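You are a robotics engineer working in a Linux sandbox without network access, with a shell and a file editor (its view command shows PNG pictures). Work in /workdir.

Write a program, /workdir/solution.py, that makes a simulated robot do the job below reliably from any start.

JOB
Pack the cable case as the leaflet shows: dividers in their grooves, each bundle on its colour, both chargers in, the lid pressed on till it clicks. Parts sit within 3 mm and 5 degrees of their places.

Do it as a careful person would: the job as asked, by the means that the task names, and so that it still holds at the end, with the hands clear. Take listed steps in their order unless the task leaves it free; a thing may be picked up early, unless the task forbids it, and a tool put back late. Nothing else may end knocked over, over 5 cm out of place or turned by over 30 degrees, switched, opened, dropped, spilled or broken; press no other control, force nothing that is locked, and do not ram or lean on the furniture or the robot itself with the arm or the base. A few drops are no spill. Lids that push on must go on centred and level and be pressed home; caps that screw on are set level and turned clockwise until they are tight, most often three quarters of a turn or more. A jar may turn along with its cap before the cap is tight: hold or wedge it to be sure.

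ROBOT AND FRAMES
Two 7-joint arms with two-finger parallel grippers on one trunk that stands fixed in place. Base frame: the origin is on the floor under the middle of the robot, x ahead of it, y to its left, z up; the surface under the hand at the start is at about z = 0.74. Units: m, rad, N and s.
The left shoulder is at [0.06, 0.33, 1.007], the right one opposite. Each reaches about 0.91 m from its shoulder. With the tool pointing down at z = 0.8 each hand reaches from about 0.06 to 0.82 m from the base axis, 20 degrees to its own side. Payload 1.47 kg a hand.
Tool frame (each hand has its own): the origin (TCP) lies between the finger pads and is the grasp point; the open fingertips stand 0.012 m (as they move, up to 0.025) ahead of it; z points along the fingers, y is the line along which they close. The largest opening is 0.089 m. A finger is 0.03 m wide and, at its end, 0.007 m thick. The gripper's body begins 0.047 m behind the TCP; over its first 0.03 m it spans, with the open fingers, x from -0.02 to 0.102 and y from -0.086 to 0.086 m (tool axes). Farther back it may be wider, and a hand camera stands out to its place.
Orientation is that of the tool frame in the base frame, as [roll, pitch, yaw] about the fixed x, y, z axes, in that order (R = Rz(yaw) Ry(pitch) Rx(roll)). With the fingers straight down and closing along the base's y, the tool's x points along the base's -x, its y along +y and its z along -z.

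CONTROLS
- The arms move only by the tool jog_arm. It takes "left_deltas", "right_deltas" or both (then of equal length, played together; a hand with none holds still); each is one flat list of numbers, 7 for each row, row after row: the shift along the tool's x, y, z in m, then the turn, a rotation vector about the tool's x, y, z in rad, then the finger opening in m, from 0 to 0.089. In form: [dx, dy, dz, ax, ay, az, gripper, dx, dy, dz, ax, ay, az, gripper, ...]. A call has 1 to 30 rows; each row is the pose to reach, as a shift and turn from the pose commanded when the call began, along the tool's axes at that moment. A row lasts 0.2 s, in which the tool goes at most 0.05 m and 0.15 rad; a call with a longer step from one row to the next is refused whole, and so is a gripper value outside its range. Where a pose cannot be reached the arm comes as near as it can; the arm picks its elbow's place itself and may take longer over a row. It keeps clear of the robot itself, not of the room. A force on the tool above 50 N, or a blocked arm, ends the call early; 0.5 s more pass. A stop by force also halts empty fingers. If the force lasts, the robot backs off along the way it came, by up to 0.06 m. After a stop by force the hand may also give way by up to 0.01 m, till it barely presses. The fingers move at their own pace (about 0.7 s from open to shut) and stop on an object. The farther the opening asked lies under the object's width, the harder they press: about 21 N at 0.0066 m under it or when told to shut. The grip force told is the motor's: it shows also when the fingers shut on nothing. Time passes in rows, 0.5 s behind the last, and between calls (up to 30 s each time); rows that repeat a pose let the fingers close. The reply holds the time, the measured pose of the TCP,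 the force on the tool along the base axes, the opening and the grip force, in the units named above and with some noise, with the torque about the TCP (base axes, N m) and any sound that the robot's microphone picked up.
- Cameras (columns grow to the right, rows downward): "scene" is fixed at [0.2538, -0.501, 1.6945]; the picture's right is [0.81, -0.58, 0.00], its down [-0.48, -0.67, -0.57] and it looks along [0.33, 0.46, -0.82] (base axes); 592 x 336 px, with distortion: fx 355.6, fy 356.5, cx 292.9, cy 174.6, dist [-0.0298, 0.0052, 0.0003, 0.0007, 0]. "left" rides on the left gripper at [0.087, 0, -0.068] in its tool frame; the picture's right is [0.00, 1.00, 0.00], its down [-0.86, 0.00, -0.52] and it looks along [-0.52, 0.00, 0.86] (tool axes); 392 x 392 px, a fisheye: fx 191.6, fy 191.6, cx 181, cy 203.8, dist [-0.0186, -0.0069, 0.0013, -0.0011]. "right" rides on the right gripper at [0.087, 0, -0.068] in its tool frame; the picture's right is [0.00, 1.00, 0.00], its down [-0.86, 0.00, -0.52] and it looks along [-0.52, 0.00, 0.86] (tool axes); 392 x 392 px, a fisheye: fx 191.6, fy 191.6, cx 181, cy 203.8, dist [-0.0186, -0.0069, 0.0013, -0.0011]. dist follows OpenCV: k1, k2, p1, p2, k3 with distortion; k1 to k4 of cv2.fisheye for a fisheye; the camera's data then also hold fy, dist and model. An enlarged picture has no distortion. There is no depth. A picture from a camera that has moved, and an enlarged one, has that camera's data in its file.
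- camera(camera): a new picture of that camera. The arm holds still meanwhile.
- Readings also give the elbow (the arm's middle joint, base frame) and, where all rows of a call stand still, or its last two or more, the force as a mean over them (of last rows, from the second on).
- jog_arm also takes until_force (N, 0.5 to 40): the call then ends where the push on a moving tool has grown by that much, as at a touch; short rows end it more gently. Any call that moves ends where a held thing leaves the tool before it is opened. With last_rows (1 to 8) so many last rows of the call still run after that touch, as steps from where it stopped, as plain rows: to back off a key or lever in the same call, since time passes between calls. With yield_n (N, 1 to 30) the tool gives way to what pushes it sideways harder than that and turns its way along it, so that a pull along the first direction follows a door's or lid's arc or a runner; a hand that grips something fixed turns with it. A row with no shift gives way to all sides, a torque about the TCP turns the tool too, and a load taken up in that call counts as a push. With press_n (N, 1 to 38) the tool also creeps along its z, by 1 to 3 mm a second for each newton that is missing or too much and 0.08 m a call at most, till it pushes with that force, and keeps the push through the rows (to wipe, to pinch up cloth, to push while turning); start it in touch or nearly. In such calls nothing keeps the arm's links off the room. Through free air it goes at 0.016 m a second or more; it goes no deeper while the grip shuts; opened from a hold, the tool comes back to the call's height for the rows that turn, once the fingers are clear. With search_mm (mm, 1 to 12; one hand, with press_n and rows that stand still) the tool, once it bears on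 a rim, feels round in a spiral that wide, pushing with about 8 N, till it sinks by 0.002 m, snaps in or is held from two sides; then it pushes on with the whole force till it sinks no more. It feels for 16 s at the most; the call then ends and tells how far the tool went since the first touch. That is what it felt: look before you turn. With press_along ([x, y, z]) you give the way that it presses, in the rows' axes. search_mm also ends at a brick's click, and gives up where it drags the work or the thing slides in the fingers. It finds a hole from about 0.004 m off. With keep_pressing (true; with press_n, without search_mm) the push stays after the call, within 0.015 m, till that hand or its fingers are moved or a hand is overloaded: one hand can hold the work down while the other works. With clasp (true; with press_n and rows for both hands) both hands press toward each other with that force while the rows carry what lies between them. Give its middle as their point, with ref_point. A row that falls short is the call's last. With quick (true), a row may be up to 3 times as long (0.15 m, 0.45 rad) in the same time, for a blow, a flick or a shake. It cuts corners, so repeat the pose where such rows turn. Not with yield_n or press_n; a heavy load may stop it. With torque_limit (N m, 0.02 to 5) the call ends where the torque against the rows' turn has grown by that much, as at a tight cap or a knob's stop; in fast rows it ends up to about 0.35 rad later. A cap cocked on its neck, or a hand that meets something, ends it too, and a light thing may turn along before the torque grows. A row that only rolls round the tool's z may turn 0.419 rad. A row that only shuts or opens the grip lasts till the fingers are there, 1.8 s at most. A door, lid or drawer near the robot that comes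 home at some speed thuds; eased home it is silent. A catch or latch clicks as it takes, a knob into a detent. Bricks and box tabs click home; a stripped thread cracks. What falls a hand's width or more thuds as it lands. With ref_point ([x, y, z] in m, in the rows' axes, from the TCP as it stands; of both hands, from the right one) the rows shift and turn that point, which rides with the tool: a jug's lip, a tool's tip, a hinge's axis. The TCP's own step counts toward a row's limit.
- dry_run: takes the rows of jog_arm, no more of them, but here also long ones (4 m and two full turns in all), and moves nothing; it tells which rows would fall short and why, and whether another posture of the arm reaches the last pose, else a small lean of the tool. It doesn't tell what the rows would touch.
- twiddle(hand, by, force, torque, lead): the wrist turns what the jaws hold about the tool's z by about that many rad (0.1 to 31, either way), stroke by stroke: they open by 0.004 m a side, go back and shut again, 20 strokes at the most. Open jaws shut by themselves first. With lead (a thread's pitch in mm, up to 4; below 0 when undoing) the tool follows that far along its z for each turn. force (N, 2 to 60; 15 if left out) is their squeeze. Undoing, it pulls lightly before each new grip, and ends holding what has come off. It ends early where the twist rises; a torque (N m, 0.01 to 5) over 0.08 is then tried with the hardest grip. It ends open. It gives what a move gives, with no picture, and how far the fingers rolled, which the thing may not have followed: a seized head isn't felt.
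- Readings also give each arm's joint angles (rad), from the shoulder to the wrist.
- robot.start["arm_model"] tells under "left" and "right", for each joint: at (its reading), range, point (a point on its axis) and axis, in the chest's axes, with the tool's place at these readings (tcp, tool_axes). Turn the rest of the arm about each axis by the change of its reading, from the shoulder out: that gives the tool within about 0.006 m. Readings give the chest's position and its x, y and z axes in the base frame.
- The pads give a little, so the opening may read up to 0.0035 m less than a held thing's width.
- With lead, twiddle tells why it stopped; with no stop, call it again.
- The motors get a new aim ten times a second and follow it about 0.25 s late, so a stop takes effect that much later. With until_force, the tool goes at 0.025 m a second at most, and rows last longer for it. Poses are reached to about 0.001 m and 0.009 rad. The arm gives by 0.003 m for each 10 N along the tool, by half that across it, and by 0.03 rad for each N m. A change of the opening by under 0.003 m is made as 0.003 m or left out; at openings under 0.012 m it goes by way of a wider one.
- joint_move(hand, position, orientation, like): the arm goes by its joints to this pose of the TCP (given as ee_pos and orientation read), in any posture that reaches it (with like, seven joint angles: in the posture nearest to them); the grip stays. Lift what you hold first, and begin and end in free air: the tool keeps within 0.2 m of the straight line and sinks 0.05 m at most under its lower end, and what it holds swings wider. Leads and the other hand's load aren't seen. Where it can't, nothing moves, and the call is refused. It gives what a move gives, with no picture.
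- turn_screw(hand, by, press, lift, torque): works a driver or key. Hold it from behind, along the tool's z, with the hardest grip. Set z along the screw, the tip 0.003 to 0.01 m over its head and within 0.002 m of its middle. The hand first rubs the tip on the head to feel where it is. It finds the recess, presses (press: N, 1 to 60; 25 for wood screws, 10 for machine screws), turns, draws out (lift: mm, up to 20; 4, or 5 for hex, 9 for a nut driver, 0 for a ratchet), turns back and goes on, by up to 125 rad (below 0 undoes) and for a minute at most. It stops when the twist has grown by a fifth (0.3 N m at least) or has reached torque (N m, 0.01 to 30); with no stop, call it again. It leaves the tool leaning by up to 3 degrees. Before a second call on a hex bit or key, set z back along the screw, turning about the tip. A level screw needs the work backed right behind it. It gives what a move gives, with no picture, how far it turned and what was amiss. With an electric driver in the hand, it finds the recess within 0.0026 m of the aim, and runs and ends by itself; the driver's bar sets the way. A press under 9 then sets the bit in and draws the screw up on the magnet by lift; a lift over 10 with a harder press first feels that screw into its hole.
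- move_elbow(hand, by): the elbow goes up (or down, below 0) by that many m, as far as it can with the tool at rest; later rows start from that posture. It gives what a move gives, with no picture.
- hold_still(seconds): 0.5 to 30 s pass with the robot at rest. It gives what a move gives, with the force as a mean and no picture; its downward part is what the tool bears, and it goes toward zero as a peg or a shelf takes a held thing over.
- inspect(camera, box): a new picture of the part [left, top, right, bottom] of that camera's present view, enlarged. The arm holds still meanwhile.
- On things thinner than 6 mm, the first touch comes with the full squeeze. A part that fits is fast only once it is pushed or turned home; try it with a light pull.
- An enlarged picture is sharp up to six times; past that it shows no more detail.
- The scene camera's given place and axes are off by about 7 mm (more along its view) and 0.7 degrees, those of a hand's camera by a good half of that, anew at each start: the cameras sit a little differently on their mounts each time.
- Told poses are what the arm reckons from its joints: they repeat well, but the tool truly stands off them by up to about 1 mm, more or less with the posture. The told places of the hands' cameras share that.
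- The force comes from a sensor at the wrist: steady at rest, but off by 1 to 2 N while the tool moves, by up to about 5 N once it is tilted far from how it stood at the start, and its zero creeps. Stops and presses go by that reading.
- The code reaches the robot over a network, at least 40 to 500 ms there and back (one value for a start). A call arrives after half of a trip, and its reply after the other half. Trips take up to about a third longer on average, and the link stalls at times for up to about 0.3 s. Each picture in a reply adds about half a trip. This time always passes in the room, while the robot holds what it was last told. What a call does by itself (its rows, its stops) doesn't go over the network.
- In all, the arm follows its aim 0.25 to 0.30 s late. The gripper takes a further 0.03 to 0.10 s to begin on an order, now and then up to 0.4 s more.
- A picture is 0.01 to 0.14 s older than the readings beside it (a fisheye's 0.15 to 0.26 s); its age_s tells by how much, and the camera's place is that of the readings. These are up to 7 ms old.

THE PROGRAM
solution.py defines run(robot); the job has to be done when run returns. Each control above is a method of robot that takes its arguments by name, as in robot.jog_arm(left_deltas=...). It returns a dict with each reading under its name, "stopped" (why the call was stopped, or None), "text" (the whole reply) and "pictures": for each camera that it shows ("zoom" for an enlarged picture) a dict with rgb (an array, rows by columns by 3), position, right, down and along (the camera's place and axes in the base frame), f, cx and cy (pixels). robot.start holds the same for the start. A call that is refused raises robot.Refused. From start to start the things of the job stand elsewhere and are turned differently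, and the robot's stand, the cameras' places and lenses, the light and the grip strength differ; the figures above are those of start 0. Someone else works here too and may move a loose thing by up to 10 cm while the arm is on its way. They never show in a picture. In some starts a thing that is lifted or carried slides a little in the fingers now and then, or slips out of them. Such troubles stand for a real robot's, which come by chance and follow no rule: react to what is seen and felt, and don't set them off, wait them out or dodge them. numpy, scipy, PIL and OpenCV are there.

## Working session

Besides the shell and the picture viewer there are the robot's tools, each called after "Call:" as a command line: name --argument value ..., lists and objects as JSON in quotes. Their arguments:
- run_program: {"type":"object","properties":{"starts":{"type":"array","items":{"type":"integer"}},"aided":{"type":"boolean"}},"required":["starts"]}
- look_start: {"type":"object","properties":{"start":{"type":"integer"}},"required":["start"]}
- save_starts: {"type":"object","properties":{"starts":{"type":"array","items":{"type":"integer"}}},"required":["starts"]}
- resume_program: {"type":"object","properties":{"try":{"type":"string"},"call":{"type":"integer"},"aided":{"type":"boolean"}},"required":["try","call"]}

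Start 0 reads:
clock: 0.0
left_ee_pos: [0.447, 0.1215, 1.0533]
left_orientation: [3.142, 0.0, -3.141]
left_force: [0.0, 0.0, 0.0]
left_torque: [0.0, 0.0, 0.0]
left_opening: 0.0888
left_grip_force: 0.0
left_joint angles: [0.717, -0.14, -0.208, 1.943, -0.03, 1.335, -2.621]
left_elbow: [0.0752, 0.331, 1.3039]
right_ee_pos: [0.3735, -0.274, 1.08]
right_orientation: [3.14, 0.0, 3.14]
right_force: [0.0, 0.0, 0.0]
right_torque: [0.0, 0.0, 0.0]
right_opening: 0.0888
right_grip_force: 0.0
right_joint angles: [1.26, -0.812, -0.695, 2.185, -0.483, 1.628, -2.431]
right_elbow: [0.035, -0.5161, 1.2381]
chest position: [-0.0, 0.0, 1.007]
chest axes: [[1.0, -0.0002, 0.0], [0.0002, 1.0, 0.0], [0.0, 0.0, 1.0]]
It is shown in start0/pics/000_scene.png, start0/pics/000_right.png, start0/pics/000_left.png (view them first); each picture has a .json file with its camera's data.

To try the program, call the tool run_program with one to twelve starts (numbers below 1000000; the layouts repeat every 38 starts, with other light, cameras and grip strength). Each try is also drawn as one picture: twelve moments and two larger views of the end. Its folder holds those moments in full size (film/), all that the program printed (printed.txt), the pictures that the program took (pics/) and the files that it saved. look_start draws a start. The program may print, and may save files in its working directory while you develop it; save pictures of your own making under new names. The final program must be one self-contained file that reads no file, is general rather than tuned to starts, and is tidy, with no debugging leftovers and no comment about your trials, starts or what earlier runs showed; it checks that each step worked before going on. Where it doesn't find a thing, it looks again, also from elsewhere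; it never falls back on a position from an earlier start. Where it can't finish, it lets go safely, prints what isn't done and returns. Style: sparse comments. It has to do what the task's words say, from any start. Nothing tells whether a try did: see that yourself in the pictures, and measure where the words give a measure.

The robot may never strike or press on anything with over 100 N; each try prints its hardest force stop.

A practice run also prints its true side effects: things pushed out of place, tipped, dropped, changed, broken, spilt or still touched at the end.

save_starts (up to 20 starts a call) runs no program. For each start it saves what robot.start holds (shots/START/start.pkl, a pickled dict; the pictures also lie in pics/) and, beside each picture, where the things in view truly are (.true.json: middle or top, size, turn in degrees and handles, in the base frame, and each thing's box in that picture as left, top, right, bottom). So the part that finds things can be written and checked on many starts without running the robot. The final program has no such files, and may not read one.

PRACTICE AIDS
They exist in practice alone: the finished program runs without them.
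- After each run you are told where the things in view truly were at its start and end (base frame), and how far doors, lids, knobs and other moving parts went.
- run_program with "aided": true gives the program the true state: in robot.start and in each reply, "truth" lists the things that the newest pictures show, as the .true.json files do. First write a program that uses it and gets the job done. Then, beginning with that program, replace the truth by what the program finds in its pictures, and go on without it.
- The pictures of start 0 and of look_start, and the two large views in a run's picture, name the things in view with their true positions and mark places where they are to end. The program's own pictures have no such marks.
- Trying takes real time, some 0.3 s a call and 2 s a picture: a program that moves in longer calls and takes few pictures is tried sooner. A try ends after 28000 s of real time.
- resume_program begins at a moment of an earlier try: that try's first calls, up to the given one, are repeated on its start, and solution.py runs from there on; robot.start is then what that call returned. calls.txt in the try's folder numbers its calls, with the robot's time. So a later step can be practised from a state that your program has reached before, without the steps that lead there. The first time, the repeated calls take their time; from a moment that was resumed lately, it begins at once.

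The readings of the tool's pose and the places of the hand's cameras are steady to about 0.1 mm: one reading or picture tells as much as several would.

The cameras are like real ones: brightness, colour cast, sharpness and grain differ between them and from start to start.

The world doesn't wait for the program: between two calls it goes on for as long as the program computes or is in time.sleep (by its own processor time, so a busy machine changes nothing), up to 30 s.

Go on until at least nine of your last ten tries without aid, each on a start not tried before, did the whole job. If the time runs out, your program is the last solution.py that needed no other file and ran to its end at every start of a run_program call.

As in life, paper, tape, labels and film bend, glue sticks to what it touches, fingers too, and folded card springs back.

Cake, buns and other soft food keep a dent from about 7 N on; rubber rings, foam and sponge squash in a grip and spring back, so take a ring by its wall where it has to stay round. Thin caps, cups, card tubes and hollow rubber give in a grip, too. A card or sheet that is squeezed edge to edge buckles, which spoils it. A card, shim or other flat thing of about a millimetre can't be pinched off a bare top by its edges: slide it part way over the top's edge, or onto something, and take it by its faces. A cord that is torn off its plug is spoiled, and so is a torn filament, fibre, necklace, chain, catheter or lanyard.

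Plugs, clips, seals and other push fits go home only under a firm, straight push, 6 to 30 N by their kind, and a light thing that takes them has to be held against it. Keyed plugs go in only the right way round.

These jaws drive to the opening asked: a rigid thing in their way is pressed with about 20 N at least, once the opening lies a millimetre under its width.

```bash
cd /workdir; ls -laR . | head -50; cat start0/pics/*.json; nproc; free -g; python3 -c "import cv2, scipy, numpy; print(cv2.__version__, scipy.__version__, numpy.__version__)"; python3 --version
```

```text
.:
total 16
drwxr-xr-x  4 agent agent 4096 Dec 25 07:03 .
drwxr-xr-x 22 root  root  4096 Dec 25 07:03 ..
drwxr-xr-x  2 agent agent 4096 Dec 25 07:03 pics
drwxr-xr-x  3 agent agent 4096 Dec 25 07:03 start0

./pics:
total 8
drwxr-xr-x 2 agent agent 4096 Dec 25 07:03 .
drwxr-xr-x 4 agent agent 4096 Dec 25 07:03 ..

./start0:
total 12
drwxr-xr-x 3 agent agent 4096 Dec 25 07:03 .
drwxr-xr-x 4 agent agent 4096 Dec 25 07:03 ..
drwxr-xr-x 2 agent agent 4096 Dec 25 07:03 pics

./start0/pics:
total 768
drwxr-xr-x 2 agent agent   4096 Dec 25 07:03 .
drwxr-xr-x 3 agent agent   4096 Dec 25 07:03 ..
-rw-r--r-- 1 agent agent    273 Jan  1  1970 000_left.json
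-rw-r--r-- 1 agent agent 200795 Jan  1  1970 000_left.png
-rw-r--r-- 1 agent agent    273 Jan  1  1970 000_right.json
-rw-r--r-- 1 agent agent 238756 Jan  1  1970 000_right.png
-rw-r--r-- 1 agent agent    276 Jan  1  1970 000_scene.json
-rw-r--r-- 1 agent agent 316250 Jan  1  1970 000_scene.png
{"position": [0.3611, 0.1211, 1.1205], "right": [-0.0011, 1.0, 0.0005], "down": [0.8563, 0.0006, 0.5164], "along": [0.5164, 0.0011, -0.8563], "f": 191.6, "cx": 181.0, "cy": 203.8, "fy": 191.6, "dist": [-0.0186, -0.0069, 0.0013, -0.0011], "model": "fisheye", "age_s": 0.161}{"position": [0.2866, -0.272, 1.1476], "right": [0.0015, 1.0, 0.0023], "down": [0.8565, -0.0024, 0.5161], "along": [0.5161, 0.0012, -0.8565], "f": 191.6, "cx": 181.0, "cy": 203.8, "fy": 191.6, "dist": [-0.0186, -0.0069, 0.0013, -0.0011], "model": "fisheye", "age_s": 0.169}{"position": [0.2538, -0.501, 1.6945], "right": [0.8142, -0.5805, 0.0], "down": [-0.4778, -0.6702, -0.5679], "along": [0.3297, 0.4624, -0.8231], "f": 355.6, "cx": 292.9, "cy": 174.6, "fy": 356.5, "dist": [-0.0298, 0.0052, 0.0003, 0.0007, 0], "model": "radial", "age_s": 0.046}2
               total        used        free      shared  buff/cache   available
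Mem:               3           0           3           0           0           3
Swap:              0           0           0
4.12.0 1.16.1 2.3.5
Python 3.13.15
```

View /workdir/start0/pics/000_scene.png

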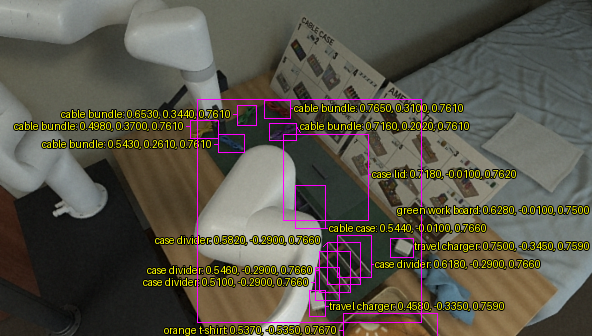

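View /workdir/start0/pics/000_right.png

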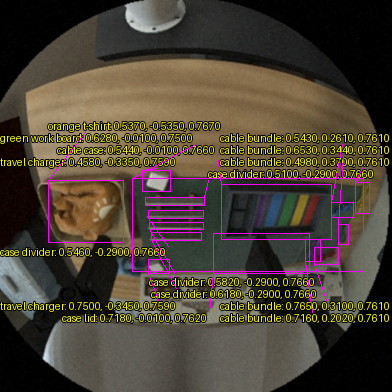

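View /workdir/start0/pics/000_left.png

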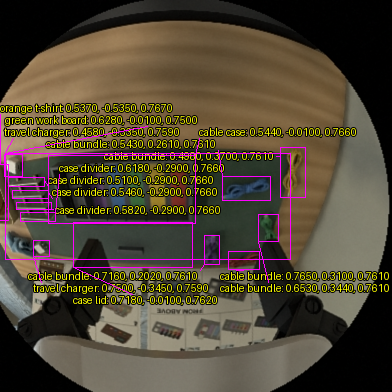

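Call:
save_starts --starts '[0,1,2,3,4,5,6,7,8,9,10,11,12,13,14,15,16,17,18,19]'

```text
shots/0: start.pkl, pics/000_scene.true.json, pics/000_right.true.json, pics/000_left.true.json
shots/1: start.pkl, pics/000_scene.true.json, pics/000_right.true.json, pics/000_left.true.json
shots/2: start.pkl, pics/000_scene.true.json, pics/000_right.true.json, pics/000_left.true.json
shots/3: start.pkl, pics/000_scene.true.json, pics/000_right.true.json, pics/000_left.true.json
shots/4: start.pkl, pics/000_scene.true.json, pics/000_right.true.json, pics/000_left.true.json
shots/5: start.pkl, pics/000_scene.true.json, pics/000_right.true.json, pics/000_left.true.json
shots/6: start.pkl, pics/000_scene.true.json, pics/000_right.true.json, pics/000_left.true.json
shots/7: start.pkl, pics/000_scene.true.json, pics/000_right.true.json, pics/000_left.true.json
shots/8: start.pkl, pics/000_scene.true.json, pics/000_right.true.json, pics/000_left.true.json
shots/9: start.pkl, pics/000_scene.true.json, pics/000_right.true.json, pics/000_left.true.json
shots/10: start.pkl, pics/000_scene.true.json, pics/000_right.true.json, pics/000_left.true.json
shots/11: start.pkl, pics/000_scene.true.json, pics/000_right.true.json, pics/000_left.true.json
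shots/12: start.pkl, pics/000_scene.true.json, pics/000_right.true.json, pics/000_left.true.json
shots/13: start.pkl, pics/000_scene.true.json, pics/000_right.true.json, pics/000_left.true.json
shots/14: start.pkl, pics/000_scene.true.json, pics/000_right.true.json, pics/000_left.true.json
shots/15: start.pkl, pics/000_scene.true.json, pics/000_right.true.json, pics/000_left.true.json
shots/16: start.pkl, pics/000_scene.true.json, pics/000_right.true.json, pics/000_left.true.json
shots/17: start.pkl, pics/000_scene.true.json, pics/000_right.true.json, pics/000_left.true.json
shots/18: start.pkl, pics/000_scene.true.json, pics/000_right.true.json, pics/000_left.true.json
shots/19: start.pkl, pics/000_scene.true.json, pics/000_right.true.json, pics/000_left.true.json
```

Call:
look_start --start 1

```text
clock: 0.0
left_ee_pos: [0.4453, 0.1261, 1.0207]
left_orientation: [3.141, 0.0, -3.141]
left_force: [0.0, 0.0, 0.0]
left_torque: [0.0, 0.0, 0.0]
left_opening: 0.0887
left_grip_force: 0.2
left_joint angles: [0.71, -0.145, -0.209, 2.04, -0.031, 1.243, -2.628]
left_elbow: [0.074, 0.333, 1.3042]
right_ee_pos: [0.3913, -0.2463, 1.0782]
right_orientation: [-3.142, 0.0, -3.14]
right_force: [0.0, 0.0, 0.0]
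right_torque: [0.0, 0.0, 0.0]
right_opening: 0.0887
right_grip_force: 0.1
right_joint angles: [1.319, -0.71, -0.735, 2.136, -0.452, 1.574, -2.426]
right_elbow: [0.054, -0.495, 1.254]
chest position: [0.0001, 0.0, 1.007]
chest axes: [[1.0, -0.0002, 0.0], [0.0002, 1.0, 0.0], [0.0, 0.0, 1.0]]
pictures: runs/002_start1/pics/000_scene.png, runs/002_start1/pics/000_right.png, runs/002_start1/pics/000_left.png
```

```bash
cd /workdir; ls shots/0 shots/0/pics; cat shots/0/pics/000_scene.true.json; echo; python3 -c "
import pickle
s=pickle.load(open('shots/0/start.pkl','rb'))
for k,v in s.items():
    if k=='pictures':
        for c,p in v.items(): print(c,{a:(b.shape if a=='rgb' else b) for a,b in p.items()})
    else: print(k,':',v)
"
```

```text
shots/0:
pics
start.pkl

shots/0/pics:
000_left.json
000_left.png
000_left.true.json
000_right.json
000_right.png
000_right.true.json
000_scene.json
000_scene.png
000_scene.true.json
{"time_s": 0.0, "things": [{"name": "case divider", "centre": [0.51, -0.29, 0.766], "size": [0.133, 0.003, 0.031], "yaw": -90.0, "tilt": 0, "foot_top_z": [0.751, 0.782], "box": [315, 267, 339, 300]}, {"name": "case divider", "centre": [0.546, -0.29, 0.766], "size": [0.133, 0.003, 0.031], "yaw": -90.0, "tilt": 0, "foot_top_z": [0.751, 0.782], "box": [319, 251, 350, 292]}, {"name": "case divider", "centre": [0.582, -0.29, 0.766], "size": [0.133, 0.003, 0.031], "yaw": -90.0, "tilt": 0, "foot_top_z": [0.751, 0.782], "box": [327, 242, 360, 284]}, {"name": "case divider", "centre": [0.618, -0.29, 0.766], "size": [0.133, 0.003, 0.031], "yaw": -90.0, "tilt": 0, "foot_top_z": [0.751, 0.782], "box": [337, 235, 371, 277]}, {"name": "cable bundle", "centre": [0.765, 0.31, 0.761], "size": [0.112, 0.031, 0.026], "yaw": -71.0, "tilt": 0, "foot_top_z": [0.748, 0.774], "box":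 [264, 100, 290, 118]}, {"name": "cable bundle", "centre": [0.498, 0.37, 0.761], "size": [0.111, 0.033, 0.026], "yaw": -177.0, "tilt": 0, "foot_top_z": [0.747, 0.774], "box": [190, 120, 218, 138]}, {"name": "cable bundle", "centre": [0.653, 0.344, 0.761], "size": [0.111, 0.033, 0.026], "yaw": 30.0, "tilt": 0, "foot_top_z": [0.748, 0.774], "box": [237, 105, 256, 125]}, {"name": "cable bundle", "centre": [0.543, 0.261, 0.761], "size": [0.112, 0.032, 0.026], "yaw": 106.0, "tilt": 0, "foot_top_z": [0.748, 0.774], "box": [218, 134, 244, 152]}, {"name": "cable bundle", "centre": [0.716, 0.202, 0.761], "size": [0.112, 0.035, 0.026], "yaw": 0.0, "tilt": 0, "foot_top_z": [0.748, 0.774], "box": [269, 123, 296, 140]}, {"name": "travel charger", "centre": [0.458, -0.335, 0.759], "size": [0.036, 0.058, 0.023], "yaw": 158.0, "tilt": 0, "foot_top_z": [0.748, 0.771], "box": [309, 290, 325, 316]}, {"name": "travel charger", "centre": [0.75, -0.345, 0.759], "size": [0.036, 0.058, 0.023], "yaw": 24.0, "tilt": 0, "foot_top_z": [0.748, 0.771], "box": [390, 238, 413, 257]}, {"name": "case lid", "centre": [0.718, -0.01, 0.762], "size": [0.317, 0.147, 0.029], "yaw": -90.0, "tilt": 0, "foot_top_z": [0.748, 0.777], "box": [283, 135, 368, 221]}, {"name": "cable case", "centre": [0.544, -0.01, 0.766], "size": [0.31, 0.14, 0.036], "yaw": -90.0, "tilt": 0, "foot_top_z": [0.748, 0.784], "box": [295, 185, 325, 228]}, {"name": "green work board", "centre": [0.628, -0.01, 0.75], "size": [0.76, 0.335, 0.02], "yaw": -90.0, "tilt": 0, "foot_top_z": [0.74, 0.76], "box": [197, 99, 421, 322]}, {"name": "orange t-shirt", "centre": [0.537, -0.535, 0.767], "corners": [[0.614, -0.474, 0.75], [0.469, -0.428, 0.766], [0.457, -0.642, 0.758], [0.62, -0.661, 0.752]], "top_z": 0.813, "own_corners": [[0.528, -0.574, 0.746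], [0.546, -0.588, 0.745], [0.628, -0.542, 0.746], [0.458, -0.631, 0.745]], "lies_open": 0.25, "neck": [0.488, -0.531, 0.745], "box": [343, 313, 437, 353]}]}
stopped : None
text : clock: 0.0
left_ee_pos: [0.447, 0.1215, 1.0533]
left_orientation: [3.142, 0.0, -3.141]
left_force: [0.0, 0.0, 0.0]
left_torque: [0.0, 0.0, 0.0]
left_opening: 0.0888
left_grip_force: 0.0
left_joint angles: [0.717, -0.14, -0.208, 1.943, -0.03, 1.335, -2.621]
left_elbow: [0.0752, 0.331, 1.3039]
right_ee_pos: [0.3735, -0.274, 1.08]
right_orientation: [3.14, 0.0, 3.14]
right_force: [0.0, 0.0, 0.0]
right_torque: [0.0, 0.0, 0.0]
right_opening: 0.0888
right_grip_force: 0.0
right_joint angles: [1.26, -0.812, -0.695, 2.185, -0.483, 1.628, -2.431]
right_elbow: [0.035, -0.5161, 1.2381]
chest position: [-0.0, 0.0, 1.007]
chest axes: [[1.0, -0.0002, 0.0], [0.0002, 1.0, 0.0], [0.0, 0.0, 1.0]]
clock : 0.0
left_ee_pos : [0.447, 0.1215, 1.0533]
left_orientation : [3.142, 0.0, -3.141]
left_force : [0.0, 0.0, 0.0]
left_torque : [0.0, 0.0, 0.0]
left_opening : 0.0888
left_grip_force : 0.0
left_joint angles : [0.717, -0.14, -0.208, 1.943, -0.03, 1.335, -2.621]
left_elbow : [0.0752, 0.331, 1.3039]
right_ee_pos : [0.3735, -0.274, 1.08]
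right_orientation : [3.14, 0.0, 3.14]
right_force : [0.0, 0.0, 0.0]
right_torque : [0.0, 0.0, 0.0]
right_opening : 0.0888
right_grip_force : 0.0
right_joint angles : [1.26, -0.812, -0.695, 2.185, -0.483, 1.628, -2.431]
right_elbow : [0.035, -0.5161, 1.2381]
chest position : [-0.0, 0.0, 1.007]
chest axes : [[1.0, -0.0002, 0.0], [0.0002, 1.0, 0.0], [0.0, 0.0, 1.0]]
scene {'position': array([ 0.2538, -0.501 ,  1.6945]), 'right': array([ 0.8142, -0.5805,  0.    ]), 'down': array([-0.4778, -0.6702, -0.5679]), 'along': array([ 0.3297,  0.4624, -0.8231]), 'f': 355.6, 'cx': 292.9, 'cy': 174.6, 'fy': 356.5, 'dist': array([-0.0298,  0.0052,  0.0003,  0.0007,  0.    ]), 'model': 'radial', 'age_s': 0.046, 'rgb': (336, 592, 3)}
right {'position': array([ 0.2866, -0.272 ,  1.1476]), 'right': array([0.0015, 1.    , 0.0023]), 'down': array([ 0.8565, -0.0024,  0.5161]), 'along': array([ 0.5161,  0.0012, -0.8565]), 'f': 191.6, 'cx': 181.0, 'cy': 203.8, 'fy': 191.6, 'dist': array([-0.0186, -0.0069,  0.0013, -0.0011]), 'model': 'fisheye', 'age_s': 0.169, 'rgb': (392, 392, 3)}
left {'position': array([0.3611, 0.1211, 1.1205]), 'right': array([-1.1e-03,  1.0e+00,  5.0e-04]), 'down': array([8.563e-01, 6.000e-04, 5.164e-01]), 'along': array([ 0.5164,  0.0011, -0.8563]), 'f': 191.6, 'cx': 181.0, 'cy': 203.8, 'fy': 191.6, 'dist': array([-0.0186, -0.0069,  0.0013, -0.0011]), 'model': 'fisheye', 'age_s': 0.161, 'rgb': (392, 392, 3)}
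arm_model : {'left': {'at': [0.71768, -0.13945, -0.20769, 1.9422, -0.02985, 1.33535, -2.62183], 'range': [[-3.05433, 3.05433], [-2.02458, 2.05949], [-3.05433, 3.05433], [-0.05236, 3.15905], [-3.05433, 3.05433], [-1.65806, 3.10669], [-3.05433, 3.05433]], 'point': [[0.06, 0.33, 0.0], [0.06, 0.33, 0.0], [0.0293, 0.3568, 0.2902], [0.0748, 0.3315, 0.2973], [0.3808, 0.1593, 0.2929], [0.3808, 0.1593, 0.2929], [0.4469, 0.1217, 0.196]], 'axis': [[0.0, 0.0, -1.0], [0.6576, 0.7534, 0.0], [0.1047, -0.0914, -0.9903], [0.4897, 0.8714, -0.0286], [-0.8446, 0.4822, 0.2328], [0.496, 0.8684, 0.0005], [-0.0007, -0.0001, 1.0]], 'slides': [False, False, False, False, False, False, False], 'tcp': [0.447, 0.1217, 0.0462], 'tool_axes': [[-1.0, -0.0009, -0.0007], [-0.0009, 1.0, 0.0001], [0.0007, 0.0001, -1.0]]}, 'right': {'at': [1.26048, -0.81228, -0.69516, 2.18428, -0.48328, 1.62892, -2.43159], 'range': [[-3.05433, 3.05433], [-2.02458, 2.05949], [-3.05433, 3.05433], [-0.05236, 3.15905], [-3.05433, 3.05433], [-1.65806, 3.10669], [-3.05433, 3.05433]], 'point': [[0.06, -0.33, 0.0], [0.06, -0.33, 0.0], [-0.0049, -0.5325, 0.2015], [0.0356, -0.5164, 0.2308], [0.3156, -0.324, 0.3197], [0.3156, -0.324, 0.3197], [0.3734, -0.2744, 0.2228]], 'axis': [[0.0, 0.0, 1.0], [-0.9522, 0.3053, 0.0], [-0.2216, -0.6912, 0.6879], [-0.5968, 0.654, 0.4649], [0.7581, 0.6494, 0.0597], [-0.6506, 0.7595, 0.0011], [0.0006, 0.0019, -1.0]], 'slides': [False, False, False, False, False, False, False], 'tcp': [0.3734, -0.2741, 0.073], 'tool_axes': [[-1.0, 0.0016, -0.0006], [0.0016, 1.0, 0.0019], [0.0006, 0.0019, -1.0]]}}
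```

Call:
save_starts --starts '[20,21,22,23,24,25,26,27,28,29,30,31,32,33,34,35,36,37]'

```text
shots/20: start.pkl, pics/000_scene.true.json, pics/000_right.true.json, pics/000_left.true.json
shots/21: start.pkl, pics/000_scene.true.json, pics/000_right.true.json, pics/000_left.true.json
shots/22: start.pkl, pics/000_scene.true.json, pics/000_right.true.json, pics/000_left.true.json
shots/23: start.pkl, pics/000_scene.true.json, pics/000_right.true.json, pics/000_left.true.json
shots/24: start.pkl, pics/000_scene.true.json, pics/000_right.true.json, pics/000_left.true.json
shots/25: start.pkl, pics/000_scene.true.json, pics/000_right.true.json, pics/000_left.true.json
shots/26: start.pkl, pics/000_scene.true.json, pics/000_right.true.json, pics/000_left.true.json
shots/27: start.pkl, pics/000_scene.true.json, pics/000_right.true.json, pics/000_left.true.json
shots/28: start.pkl, pics/000_scene.true.json, pics/000_right.true.json, pics/000_left.true.json
shots/29: start.pkl, pics/000_scene.true.json, pics/000_right.true.json, pics/000_left.true.json
shots/30: start.pkl, pics/000_scene.true.json, pics/000_right.true.json, pics/000_left.true.json
shots/31: start.pkl, pics/000_scene.true.json, pics/000_right.true.json, pics/000_left.true.json
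shots/32: start.pkl, pics/000_scene.true.json, pics/000_right.true.json, pics/000_left.true.json
shots/33: start.pkl, pics/000_scene.true.json, pics/000_right.true.json, pics/000_left.true.json
shots/34: start.pkl, pics/000_scene.true.json, pics/000_right.true.json, pics/000_left.true.json
shots/35: start.pkl, pics/000_scene.true.json, pics/000_right.true.json, pics/000_left.true.json
shots/36: start.pkl, pics/000_scene.true.json, pics/000_right.true.json, pics/000_left.true.json
shots/37: start.pkl, pics/000_scene.true.json, pics/000_right.true.json, pics/000_left.true.json
```

View /workdir/runs/002_start1/pics/000_scene.png

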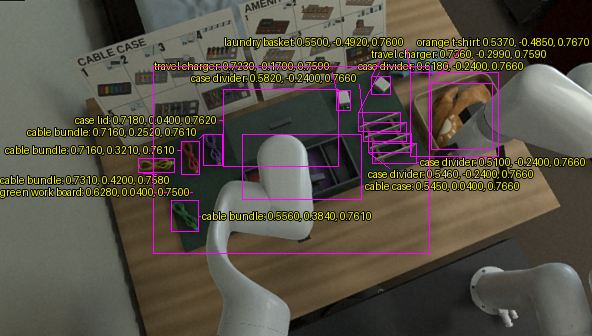

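```bash
cd /workdir; cat > lay.py <<'E'
import json,glob,pickle
for s in range(38):
    T={}
    for c in ['scene','left','right']:
        for t in json.load(open(f'shots/{s}/pics/000_{c}.true.json'))['things']:
            T[(t['name'],tuple(t.get('centre',t.get('top',[]))))]=t
    st=pickle.load(open(f'shots/{s}/start.pkl','rb'))
    print('==',s,'L',st['left_ee_pos'],'R',st['right_ee_pos'],'cam',st['pictures']['scene']['position'],st['pictures']['scene']['f'],st['pictures']['left']['f'])
    by={}
    for (n,c),t in T.items(): by.setdefault(n,[]).append(t)
    for n in sorted(by):
        print('  ',n,'; '.join(f"{t['centre'][0]:.3f},{t['centre'][1]:.3f},{t['centre'][2]:.3f} y{t.get('yaw')}" for t in by[n]), by[n][0].get('size'))
E
python3 lay.py | head -150
```

```text
== 0 L [0.447, 0.1215, 1.0533] R [0.3735, -0.274, 1.08] cam [ 0.2538 -0.501   1.6945] 355.6 191.6
   cable bundle 0.765,0.310,0.761 y-71.0; 0.498,0.370,0.761 y-177.0; 0.653,0.344,0.761 y30.0; 0.543,0.261,0.761 y106.0; 0.716,0.202,0.761 y0.0 [0.112, 0.031, 0.026]
   cable case 0.544,-0.010,0.766 y-90.0 [0.31, 0.14, 0.036]
   case divider 0.510,-0.290,0.766 y-90.0; 0.546,-0.290,0.766 y-90.0; 0.582,-0.290,0.766 y-90.0; 0.618,-0.290,0.766 y-90.0 [0.133, 0.003, 0.031]
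   case lid 0.718,-0.010,0.762 y-90.0 [0.317, 0.147, 0.029]
   green work board 0.628,-0.010,0.750 y-90.0 [0.76, 0.335, 0.02]
   orange t-shirt 0.537,-0.535,0.767 yNone None
   travel charger 0.458,-0.335,0.759 y158.0; 0.750,-0.345,0.759 y24.0 [0.036, 0.058, 0.023]
== 1 L [0.4453, 0.1261, 1.0207] R [0.3913, -0.2463, 1.0782] cam [0.2712 0.1709 1.8259] 383.2 191.6
   cable bundle 0.716,0.321,0.761 y3.0; 0.731,0.420,0.758 y74.0; 0.556,0.384,0.761 y23.0; 0.532,0.230,0.761 y178.0; 0.716,0.252,0.761 y0.0 [0.112, 0.031, 0.026]
   cable case 0.545,0.040,0.766 y-90.0 [0.31, 0.14, 0.036]
   case divider 0.510,-0.240,0.766 y-90.0; 0.546,-0.240,0.766 y-90.0; 0.582,-0.240,0.766 y-90.0; 0.618,-0.240,0.766 y-90.0 [0.133, 0.003, 0.031]
   case lid 0.718,0.040,0.762 y-90.0 [0.317, 0.147, 0.029]
   green work board 0.628,0.040,0.750 y-90.0 [0.76, 0.335, 0.02]
   laundry basket 0.550,-0.492,0.760 y-90.0 [0.265, 0.205, 0.04]
   orange t-shirt 0.537,-0.485,0.767 yNone None
   travel charger 0.723,-0.170,0.759 y80.0; 0.736,-0.299,0.759 y-65.0 [0.036, 0.058, 0.023]
== 2 L [0.3873, 0.0587, 1.0896] R [0.403, -0.2956, 1.1004] cam [ 0.2976 -0.7473  1.3993] 412.9 191.6
   cable bundle 0.716,0.271,0.761 y3.0; 0.753,0.368,0.758 y-107.0; 0.487,0.371,0.758 y-85.0; 0.561,0.225,0.761 y-5.0; 0.736,0.181,0.761 y0.0 [0.112, 0.031, 0.026]
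   cable case 0.544,-0.010,0.766 y-90.0 [0.31, 0.14, 0.036]
   case divider 0.510,-0.290,0.766 y-90.0; 0.546,-0.290,0.766 y-90.0; 0.582,-0.290,0.766 y-90.0; 0.618,-0.290,0.766 y-90.0 [0.133, 0.003, 0.031]
   case lid 0.718,-0.010,0.762 y-90.0 [0.317, 0.147, 0.029]
   green work board 0.628,-0.010,0.750 y-90.0 [0.76, 0.335, 0.02]
   orange t-shirt 0.537,-0.535,0.767 yNone None
   travel charger 0.693,-0.217,0.759 y40.0; 0.766,-0.321,0.759 y167.0 [0.036, 0.058, 0.023]
== 3 L [0.4869, 0.1164, 1.0321] R [0.3836, -0.2585, 1.0975] cam [-0.0208 -1.0709  2.104 ] 448.4 191.6
   cable bundle 0.716,0.221,0.761 y3.0; 0.705,0.290,0.761 y-2.0; 0.601,0.319,0.757 y73.0; 0.523,0.162,0.761 y151.0; 0.684,0.152,0.761 y-4.0 [0.112, 0.031, 0.026]
   cable case 0.544,-0.060,0.766 y-90.0 [0.31, 0.14, 0.036]
   case divider 0.510,-0.340,0.766 y-90.0; 0.546,-0.340,0.766 y-90.0; 0.582,-0.340,0.766 y-90.0; 0.618,-0.340,0.766 y-90.0 [0.133, 0.003, 0.031]
   case lid 0.718,-0.060,0.762 y-90.0 [0.317, 0.147, 0.029]
   green work board 0.628,-0.060,0.750 y-90.0 [0.76, 0.335, 0.02]
   travel charger 0.668,-0.272,0.759 y-103.0; 0.688,-0.403,0.759 y-94.0 [0.036, 0.058, 0.023]
== 4 L [0.4294, 0.1726, 1.0559] R [0.4459, -0.2194, 1.0543] cam [0.3805 0.1023 1.8341] 448.4 191.6
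   cable bundle 0.716,0.321,0.761 y3.0; 0.764,0.421,0.758 y-79.0; 0.592,0.418,0.757 y-140.0; 0.585,0.254,0.761 y162.0; 0.716,0.252,0.761 y0.0 [0.112, 0.031, 0.026]
   cable case 0.545,0.040,0.766 y-90.0 [0.31, 0.14, 0.036]
   case divider 0.510,-0.240,0.766 y-90.0; 0.546,-0.240,0.766 y-90.0; 0.582,-0.240,0.766 y-90.0; 0.618,-0.240,0.766 y-90.0 [0.133, 0.003, 0.031]
   case lid 0.718,0.040,0.762 y-90.0 [0.317, 0.147, 0.029]
   green work board 0.628,0.040,0.750 y-90.0 [0.76, 0.335, 0.02]
   laundry basket 0.550,-0.492,0.760 y-90.0 [0.265, 0.205, 0.04]
   orange t-shirt 0.537,-0.485,0.767 yNone None
   travel charger 0.678,-0.214,0.759 y-83.0; 0.668,-0.288,0.759 y113.0 [0.036, 0.058, 0.023]
== 5 L [0.3839, 0.0759, 1.0829] R [0.378, -0.2667, 1.0706] cam [ 0.1845 -0.7703  1.8539] 448.4 191.6
   cable bundle 0.716,0.271,0.761 y3.0; 0.691,0.384,0.753 y-5.0; 0.567,0.340,0.761 y125.0; 0.561,0.225,0.761 y-5.0; 0.716,0.202,0.761 y0.0 [0.112, 0.031, 0.026]
   cable case 0.544,-0.010,0.766 y-90.0 [0.31, 0.14, 0.036]
   case divider 0.510,-0.290,0.766 y-90.0; 0.546,-0.290,0.766 y-90.0; 0.582,-0.290,0.766 y-90.0; 0.618,-0.290,0.766 y-90.0 [0.133, 0.003, 0.031]
   case lid 0.718,-0.010,0.762 y-90.0 [0.317, 0.147, 0.029]
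   green work board 0.628,-0.010,0.750 y-90.0 [0.76, 0.335, 0.02]
   orange t-shirt 0.537,-0.535,0.767 yNone None
   travel charger 0.700,-0.231,0.759 y83.0; 0.715,-0.335,0.759 y-85.0 [0.036, 0.058, 0.023]
== 6 L [0.423, 0.1883, 1.0845] R [0.4131, -0.2086, 1.0191] cam [ 0.1767 -0.6455  1.9003] 448.4 191.6
   cable bundle 0.766,0.321,0.761 y3.0; 0.784,0.395,0.761 y-149.0; 0.678,0.428,0.757 y-83.0; 0.634,0.269,0.761 y-88.0; 0.766,0.252,0.761 y0.0 [0.112, 0.031, 0.026]
   cable case 0.595,0.040,0.766 y-90.0 [0.31, 0.14, 0.036]
   case divider 0.560,-0.240,0.766 y-90.0; 0.596,-0.240,0.766 y-90.0; 0.632,-0.240,0.766 y-90.0; 0.668,-0.240,0.766 y-90.0 [0.133, 0.003, 0.031]
   case lid 0.768,0.040,0.762 y-90.0 [0.317, 0.147, 0.029]
   laundry basket 0.600,-0.492,0.760 y-90.0 [0.265, 0.205, 0.04]
   orange t-shirt 0.587,-0.485,0.767 yNone None
   travel charger 0.736,-0.171,0.759 y84.0; 0.809,-0.276,0.759 y0.0 [0.036, 0.058, 0.023]
== 7 L [0.3749, 0.1128, 1.0692] R [0.4036, -0.2258, 1.061] cam [ 0.2435 -0.6715  1.4214] 411.3 191.6
   cable bundle 0.716,0.321,0.761 y3.0; 0.533,0.373,0.761 y-19.0; 0.569,0.233,0.761 y9.0; 0.574,0.306,0.761 y178.0; 0.716,0.252,0.761 y0.0 [0.112, 0.031, 0.026]
   cable case 0.545,0.040,0.766 y-90.0 [0.31, 0.14, 0.036]
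   case divider 0.510,-0.240,0.766 y-90.0; 0.546,-0.240,0.766 y-90.0; 0.582,-0.240,0.766 y-90.0; 0.618,-0.240,0.766 y-90.0 [0.133, 0.003, 0.031]
   case lid 0.708,0.020,0.762 y92.0 [0.317, 0.147, 0.029]
   green work board 0.628,0.040,0.750 y-90.0 [0.76, 0.335, 0.02]
   laundry basket 0.550,-0.492,0.760 y-90.0 [0.265, 0.205, 0.04]
   orange t-shirt 0.537,-0.485,0.767 yNone None
   travel charger 0.681,-0.194,0.759 y-49.0; 0.724,-0.269,0.759 y-75.0 [0.036, 0.058, 0.023]
== 8 L [0.4375, 0.1505, 0.996] R [0.4381, -0.2879, 1.028] cam [ 0.2322 -0.7886  1.7972] 448.4 191.6
   cable bundle 0.766,0.321,0.761 y3.0; 0.729,0.396,0.761 y-28.0; 0.595,0.429,0.757 y-149.0; 0.590,0.282,0.761 y-175.0; 0.766,0.252,0.761 y0.0 [0.112, 0.031, 0.026]
   cable case 0.595,0.040,0.766 y-90.0 [0.31, 0.14, 0.036]
   case divider 0.560,-0.240,0.766 y-90.0; 0.596,-0.240,0.766 y-90.0; 0.632,-0.240,0.766 y-90.0; 0.668,-0.240,0.766 y-90.0 [0.133, 0.003, 0.031]
   case lid 0.768,0.040,0.762 y-90.0 [0.317, 0.147, 0.029]
   green work board 0.678,0.040,0.750 y-90.0 [0.76, 0.335, 0.02]
   laundry basket 0.600,-0.492,0.760 y-90.0 [0.265, 0.205, 0.04]
   orange t-shirt 0.587,-0.485,0.767 yNone None
   travel charger 0.750,-0.296,0.759 y175.0; 0.504,-0.179,0.758 y-121.0 [0.036, 0.058, 0.023]
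== 9 L [0.4366, 0.1539, 1.0032] R [0.4975, -0.3111, 0.9975] cam [-0.1573 -1.0378  2.0506] 448.4 191.6
   cable bundle 0.716,0.271,0.761 y3.0; 0.705,0.340,0.761 y-2.0; 0.521,0.351,0.761 y132.0; 0.513,0.252,0.761 y-2.0; 0.645,0.190,0.761 y-6.0 [0.112, 0.031, 0.026]
   cable case 0.544,-0.010,0.766 y-90.0 [0.31, 0.14, 0.036]
   case divider 0.510,-0.290,0.766 y-90.0; 0.546,-0.290,0.766 y-90.0; 0.582,-0.290,0.766 y-90.0; 0.618,-0.290,0.766 y-90.0 [0.133, 0.003, 0.031]
   case lid 0.718,-0.010,0.762 y-90.0 [0.317, 0.147, 0.029]
   green work board 0.628,-0.010,0.750 y-90.0 [0.76, 0.335, 0.02]
   laundry basket 0.550,-0.542,0.760 y-90.0 [0.265, 0.205, 0.04]
   orange t-shirt 0.537,-0.535,0.767 yNone None
   travel charger 0.685,-0.206,0.759 y-77.0; 0.691,-0.283,0.759 y-132.0 [0.036, 0.058, 0.023]
== 10 L [0.4468, 0.1222, 1.0063] R [0.4131, -0.2088, 1.0344] cam [ 0.3602 -0.5517  1.5582] 357.7 191.6
   cable bundle 0.766,0.321,0.761 y3.0; 0.755,0.390,0.761 y-2.0; 0.558,0.409,0.758 y-58.0; 0.610,0.254,0.761 y153.0; 0.766,0.252,0.761 y0.0 [0.112, 0.031, 0.026]
   cable case 0.595,0.040,0.766 y-90.0 [0.31, 0.14, 0.036]
   case divider 0.560,-0.240,0.766 y-90.0; 0.596,-0.240,0.766 y-90.0; 0.632,-0.240,0.766 y-90.0; 0.668,-0.240,0.766 y-90.0 [0.133, 0.003, 0.031]
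   case lid 0.768,0.040,0.762 y-90.0 [0.317, 0.147, 0.029]
   green work board 0.678,0.040,0.750 y-90.0 [0.76, 0.335, 0.02]
   laundry basket 0.600,-0.492,0.760 y-90.0 [0.265, 0.205, 0.04]
   orange t-shirt 0.587,-0.485,0.767 yNone None
   travel charger 0.710,-0.191,0.759 y7.0; 0.810,-0.218,0.759 y-175.0 [0.036, 0.058, 0.023]
== 11 L [0.3888, 0.0458, 1.0638] R [0.4213, -0.3279, 1.0171] cam [ 0.3664 -0.7546  1.4565] 383.5 191.6
   cable bundle 0.766,0.221,0.761 y3.0; 0.719,0.333,0.757 y-108.0; 0.593,0.291,0.760 y-48.0; 0.611,0.175,0.761 y-5.0; 0.766,0.152,0.761 y0.0 [0.112, 0.031, 0.026]
   cable case 0.594,-0.060,0.766 y-90.0 [0.31, 0.14, 0.036]
   case divider 0.560,-0.340,0.766 y-90.0; 0.596,-0.340,0.766 y-90.0; 0.632,-0.340,0.766 y-90.0; 0.668,-0.340,0.766 y-90.0 [0.133, 0.003, 0.031]
   case lid 0.768,-0.060,0.762 y-90.0 [0.317, 0.147, 0.029]
   green work board 0.678,-0.060,0.750 y-90.0 [0.76, 0.335, 0.02]
   laundry basket 0.600,-0.592,0.760 y-90.0 [0.265, 0.205, 0.04]
   orange t-shirt 0.587,-0.585,0.767 yNone None
   travel charger 0.741,-0.279,0.759 y-133.0; 0.786,-0.386,0.759 y-163.0 [0.036, 0.058, 0.023]
== 12 L [0.3651, 0.1413, 1.0929] R [0.4076, -0.2185, 1.083] cam [ 0.3275 -0.6069  1.4262] 387.6 191.6
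   cable bundle 0.716,0.371,0.761 y3.0; 0.729,0.454,0.761 y-8.0; 0.537,0.463,0.757 y-109.0; 0.585,0.337,0.761 y-4.0; 0.716,0.302,0.761 y0.0 [0.112, 0.031, 0.026]
   cable case 0.545,0.090,0.766 y-90.0 [0.31, 0.14, 0.036]
   case divider 0.510,-0.190,0.766 y-90.0; 0.546,-0.190,0.766 y-90.0; 0.582,-0.190,0.766 y-90.0; 0.618,-0.190,0.766 y-90.0 [0.133, 0.003, 0.031]
   case lid 0.718,0.090,0.762 y-90.0 [0.317, 0.147, 0.029]
   green work board 0.628,0.090,0.750 y-90.0 [0.76, 0.335, 0.02]
   laundry basket 0.550,-0.442,0.760 y-90.0 [0.265, 0.205, 0.04]
   orange t-shirt 0.537,-0.435,0.767 yNone None
   travel charger 0.744,-0.169,0.759 y-132.0; 0.715,-0.235,0.759 y-85.0 [0.036, 0.058, 0.023]
== 13 L [0.3736, 0.1174, 1.069] R [0.4372, -0.2969, 1.0224] cam [0.2438 0.381  2.1235] 443.2 191.6
   cable bundle 0.716,0.271,0.761 y3.0; 0.670,0.335,0.761 y19.0; 0.524,0.344,0.761 y-22.0; 0.561,0.225,0.761 y-5.0; 0.699,0.203,0.761 y168.0 [0.112, 0.031, 0.026]
   cable case 0.544,-0.010,0.766 y-90.0 [0.31, 0.14, 0.036]
   case divider 0.510,-0.290,0.766 y-90.0; 0.546,-0.290,0.766 y-90.0; 0.582,-0.290,0.766 y-90.0; 0.618,-0.290,0.766 y-90.0 [0.133, 0.003, 0.031]
   case lid 0.718,-0.010,0.762 y-90.0 [0.317, 0.147, 0.029]
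   green work board 0.628,-0.010,0.750 y-90.0 [0.76, 0.335, 0.02]
   laundry basket 0.550,-0.542,0.760 y-90.0 [0.265, 0.205, 0.04]
   orange t-shirt 0.537,-0.535,0.767 yNone None
   travel charger 0.713,-0.230,0.759 y51.0; 0.455,-0.291,0.759 y110.0 [0.036, 0.058, 0.023]
== 14 L [0.4402, 0.142, 1.0158] R [0.419, -0.198, 1.067] cam [0.3358 0.3086 1.8215] 324.6 191.6
   cable bundle 0.716,0.371,0.761 y3.0; 0.668,0.440,0.761 y7.0; 0.538,0.414,0.761 y-14.0; 0.555,0.293,0.761 y-169.0; 0.716,0.302,0.761 y0.0 [0.112, 0.031, 0.026]
   cable case 0.545,0.090,0.766 y-90.0 [0.31, 0.14, 0.036]
   case divider 0.510,-0.190,0.766 y-90.0; 0.546,-0.190,0.766 y-90.0; 0.582,-0.190,0.766 y-90.0; 0.618,-0.190,0.766 y-90.0 [0.133, 0.003, 0.031]
   case lid 0.718,0.090,0.762 y-90.0 [0.317, 0.147, 0.029]
   green work board 0.628,0.090,0.750 y-90.0 [0.76, 0.335, 0.02]
   laundry basket 0.550,-0.442,0.760 y-90.0 [0.265, 0.205, 0.04]
   orange t-shirt 0.537,-0.435,0.767 yNone None
   travel charger 0.756,-0.114,0.759 y53.0; 0.775,-0.232,0.759 y-175.0 [0.036, 0.058, 0.023]
== 15 L [0.5016, 0.0278, 1.0032] R [0.3663, -0.2829, 1.0826] cam [ 0.134  -0.9954  1.6986] 448.4 191.6
   cable bundle 0.564,0.317,0.760 y-172.0; 0.701,0.324,0.758 y-140.0; 0.556,0.260,0.761 y6.0; 0.561,0.175,0.761 y-5.0; 0.721,0.183,0.761 y125.0 [0.112, 0.031, 0.026]
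   cable case 0.544,-0.060,0.766 y-90.0 [0.31, 0.14, 0.036]
   case divider 0.510,-0.340,0.766 y-90.0; 0.546,-0.340,0.766 y-90.0; 0.582,-0.340,0.766 y-90.0; 0.618,-0.340,0.766 y-90.0 [0.133, 0.003, 0.031]
   case lid 0.718,-0.060,0.762 y-90.0 [0.317, 0.147, 0.029]
   green work board 0.628,-0.060,0.750 y-90.0 [0.76, 0.335, 0.02]
   travel charger 0.716,-0.277,0.759 y176.0; 0.701,-0.387,0.759 y33.0 [0.036, 0.058, 0.023]
== 16 L [0.4242, 0.1849, 1.0415] R [0.4075, -0.2188, 1.0604] cam [-0.0881 -0.8008  2.1678] 448.4 191.6
   cable bundle 0.766,0.371,0.761 y3.0; 0.771,0.481,0.757 y-118.0; 0.638,0.424,0.761 y116.0; 0.636,0.294,0.761 y171.0; 0.766,0.302,0.761 y0.0 [0.112, 0.031, 0.026]
   cable case 0.595,0.090,0.766 y-90.0 [0.31, 0.14, 0.036]
   case divider 0.560,-0.190,0.766 y-90.0; 0.596,-0.190,0.766 y-90.0; 0.632,-0.190,0.766 y-90.0; 0.668,-0.190,0.766 y-90.0 [0.133, 0.003, 0.031]
   case lid 0.768,0.090,0.762 y-90.0 [0.317, 0.147, 0.029]
   green work board 0.678,0.090,0.750 y-90.0 [0.76, 0.335, 0.02]
   laundry basket 0.600,-0.442,0.760 y-90.0 [0.265, 0.205, 0.04]
   orange t-shirt 0.587,-0.435,0.767 yNone None
   travel charger 0.826,-0.224,0.759 y169.0; 0.511,-0.241,0.759 y168.0 [0.036, 0.058, 0.023]
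== 17 L [0.4479, 0.1166, 1.0341] R [0.4431, -0.2963, 1.0217] cam [-0.0733 -0.7286  2.3049] 448.4 191.6
   cable bundle 0.716,0.271,0.761 y3.0; 0.757,0.381,0.757 y-117.0; 0.544,0.308,0.761 y179.0; 0.561,0.225,0.761 y-5.0; 0.716,0.202,0.761 y0.0 [0.112, 0.031, 0.026]
   cable case 0.544,-0.010,0.766 y-90.0 [0.31, 0.14, 0.036]
   case divider 0.510,-0.290,0.766 y-90.0; 0.546,-0.290,0.766 y-90.0; 0.582,-0.290,0.766 y-90.0; 0.618,-0.290,0.766 y-90.0 [0.133, 0.003, 0.031]
   case lid 0.718,-0.010,0.762 y-90.0 [0.317, 0.147, 0.029]Traceback (most recent call last):
  File "/workdir/lay.py", line 8, in <module>
    print('==',s,'L',st['left_ee_pos'],'R',st['right_ee_pos'],'cam',st['pictures']['scene']['position'],st['pictures']['scene']['f'],st['pictures']['left']['f'])
    ~~~~~^^^^^^^^^^^^^^^^^^^^^^^^^^^^^^^^^^^^^^^^^^^^^^^^^^^^^^^^^^^^^^^^^^^^^^^^^^^^^^^^^^^^^^^^^^^^^^^^^^^^^^^^^^^^^^^^^^^^^^^^^^^^^^^^^^^^^^^^^^^^^^^^^^^^^^^^
BrokenPipeError: [Errno 32] Broken pipe
```

```bash
cd /workdir; python3 -c "
import pickle,numpy as np
from PIL import Image
for c,name,n,cols in [('scene','m_scene',12,3),('left','m_left',12,4),('right','m_right',12,4)]:
    ims=[pickle.load(open(f'shots/{s}/start.pkl','rb'))['pictures'][c]['rgb'] for s in range(n)]
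    rows=[np.hstack(ims[i:i+cols]) for i in range(0,n,cols)]
    Image.fromarray(np.vstack(rows)).save(f'/tmp/{name}.png')
"
```

```text
(no output)
```

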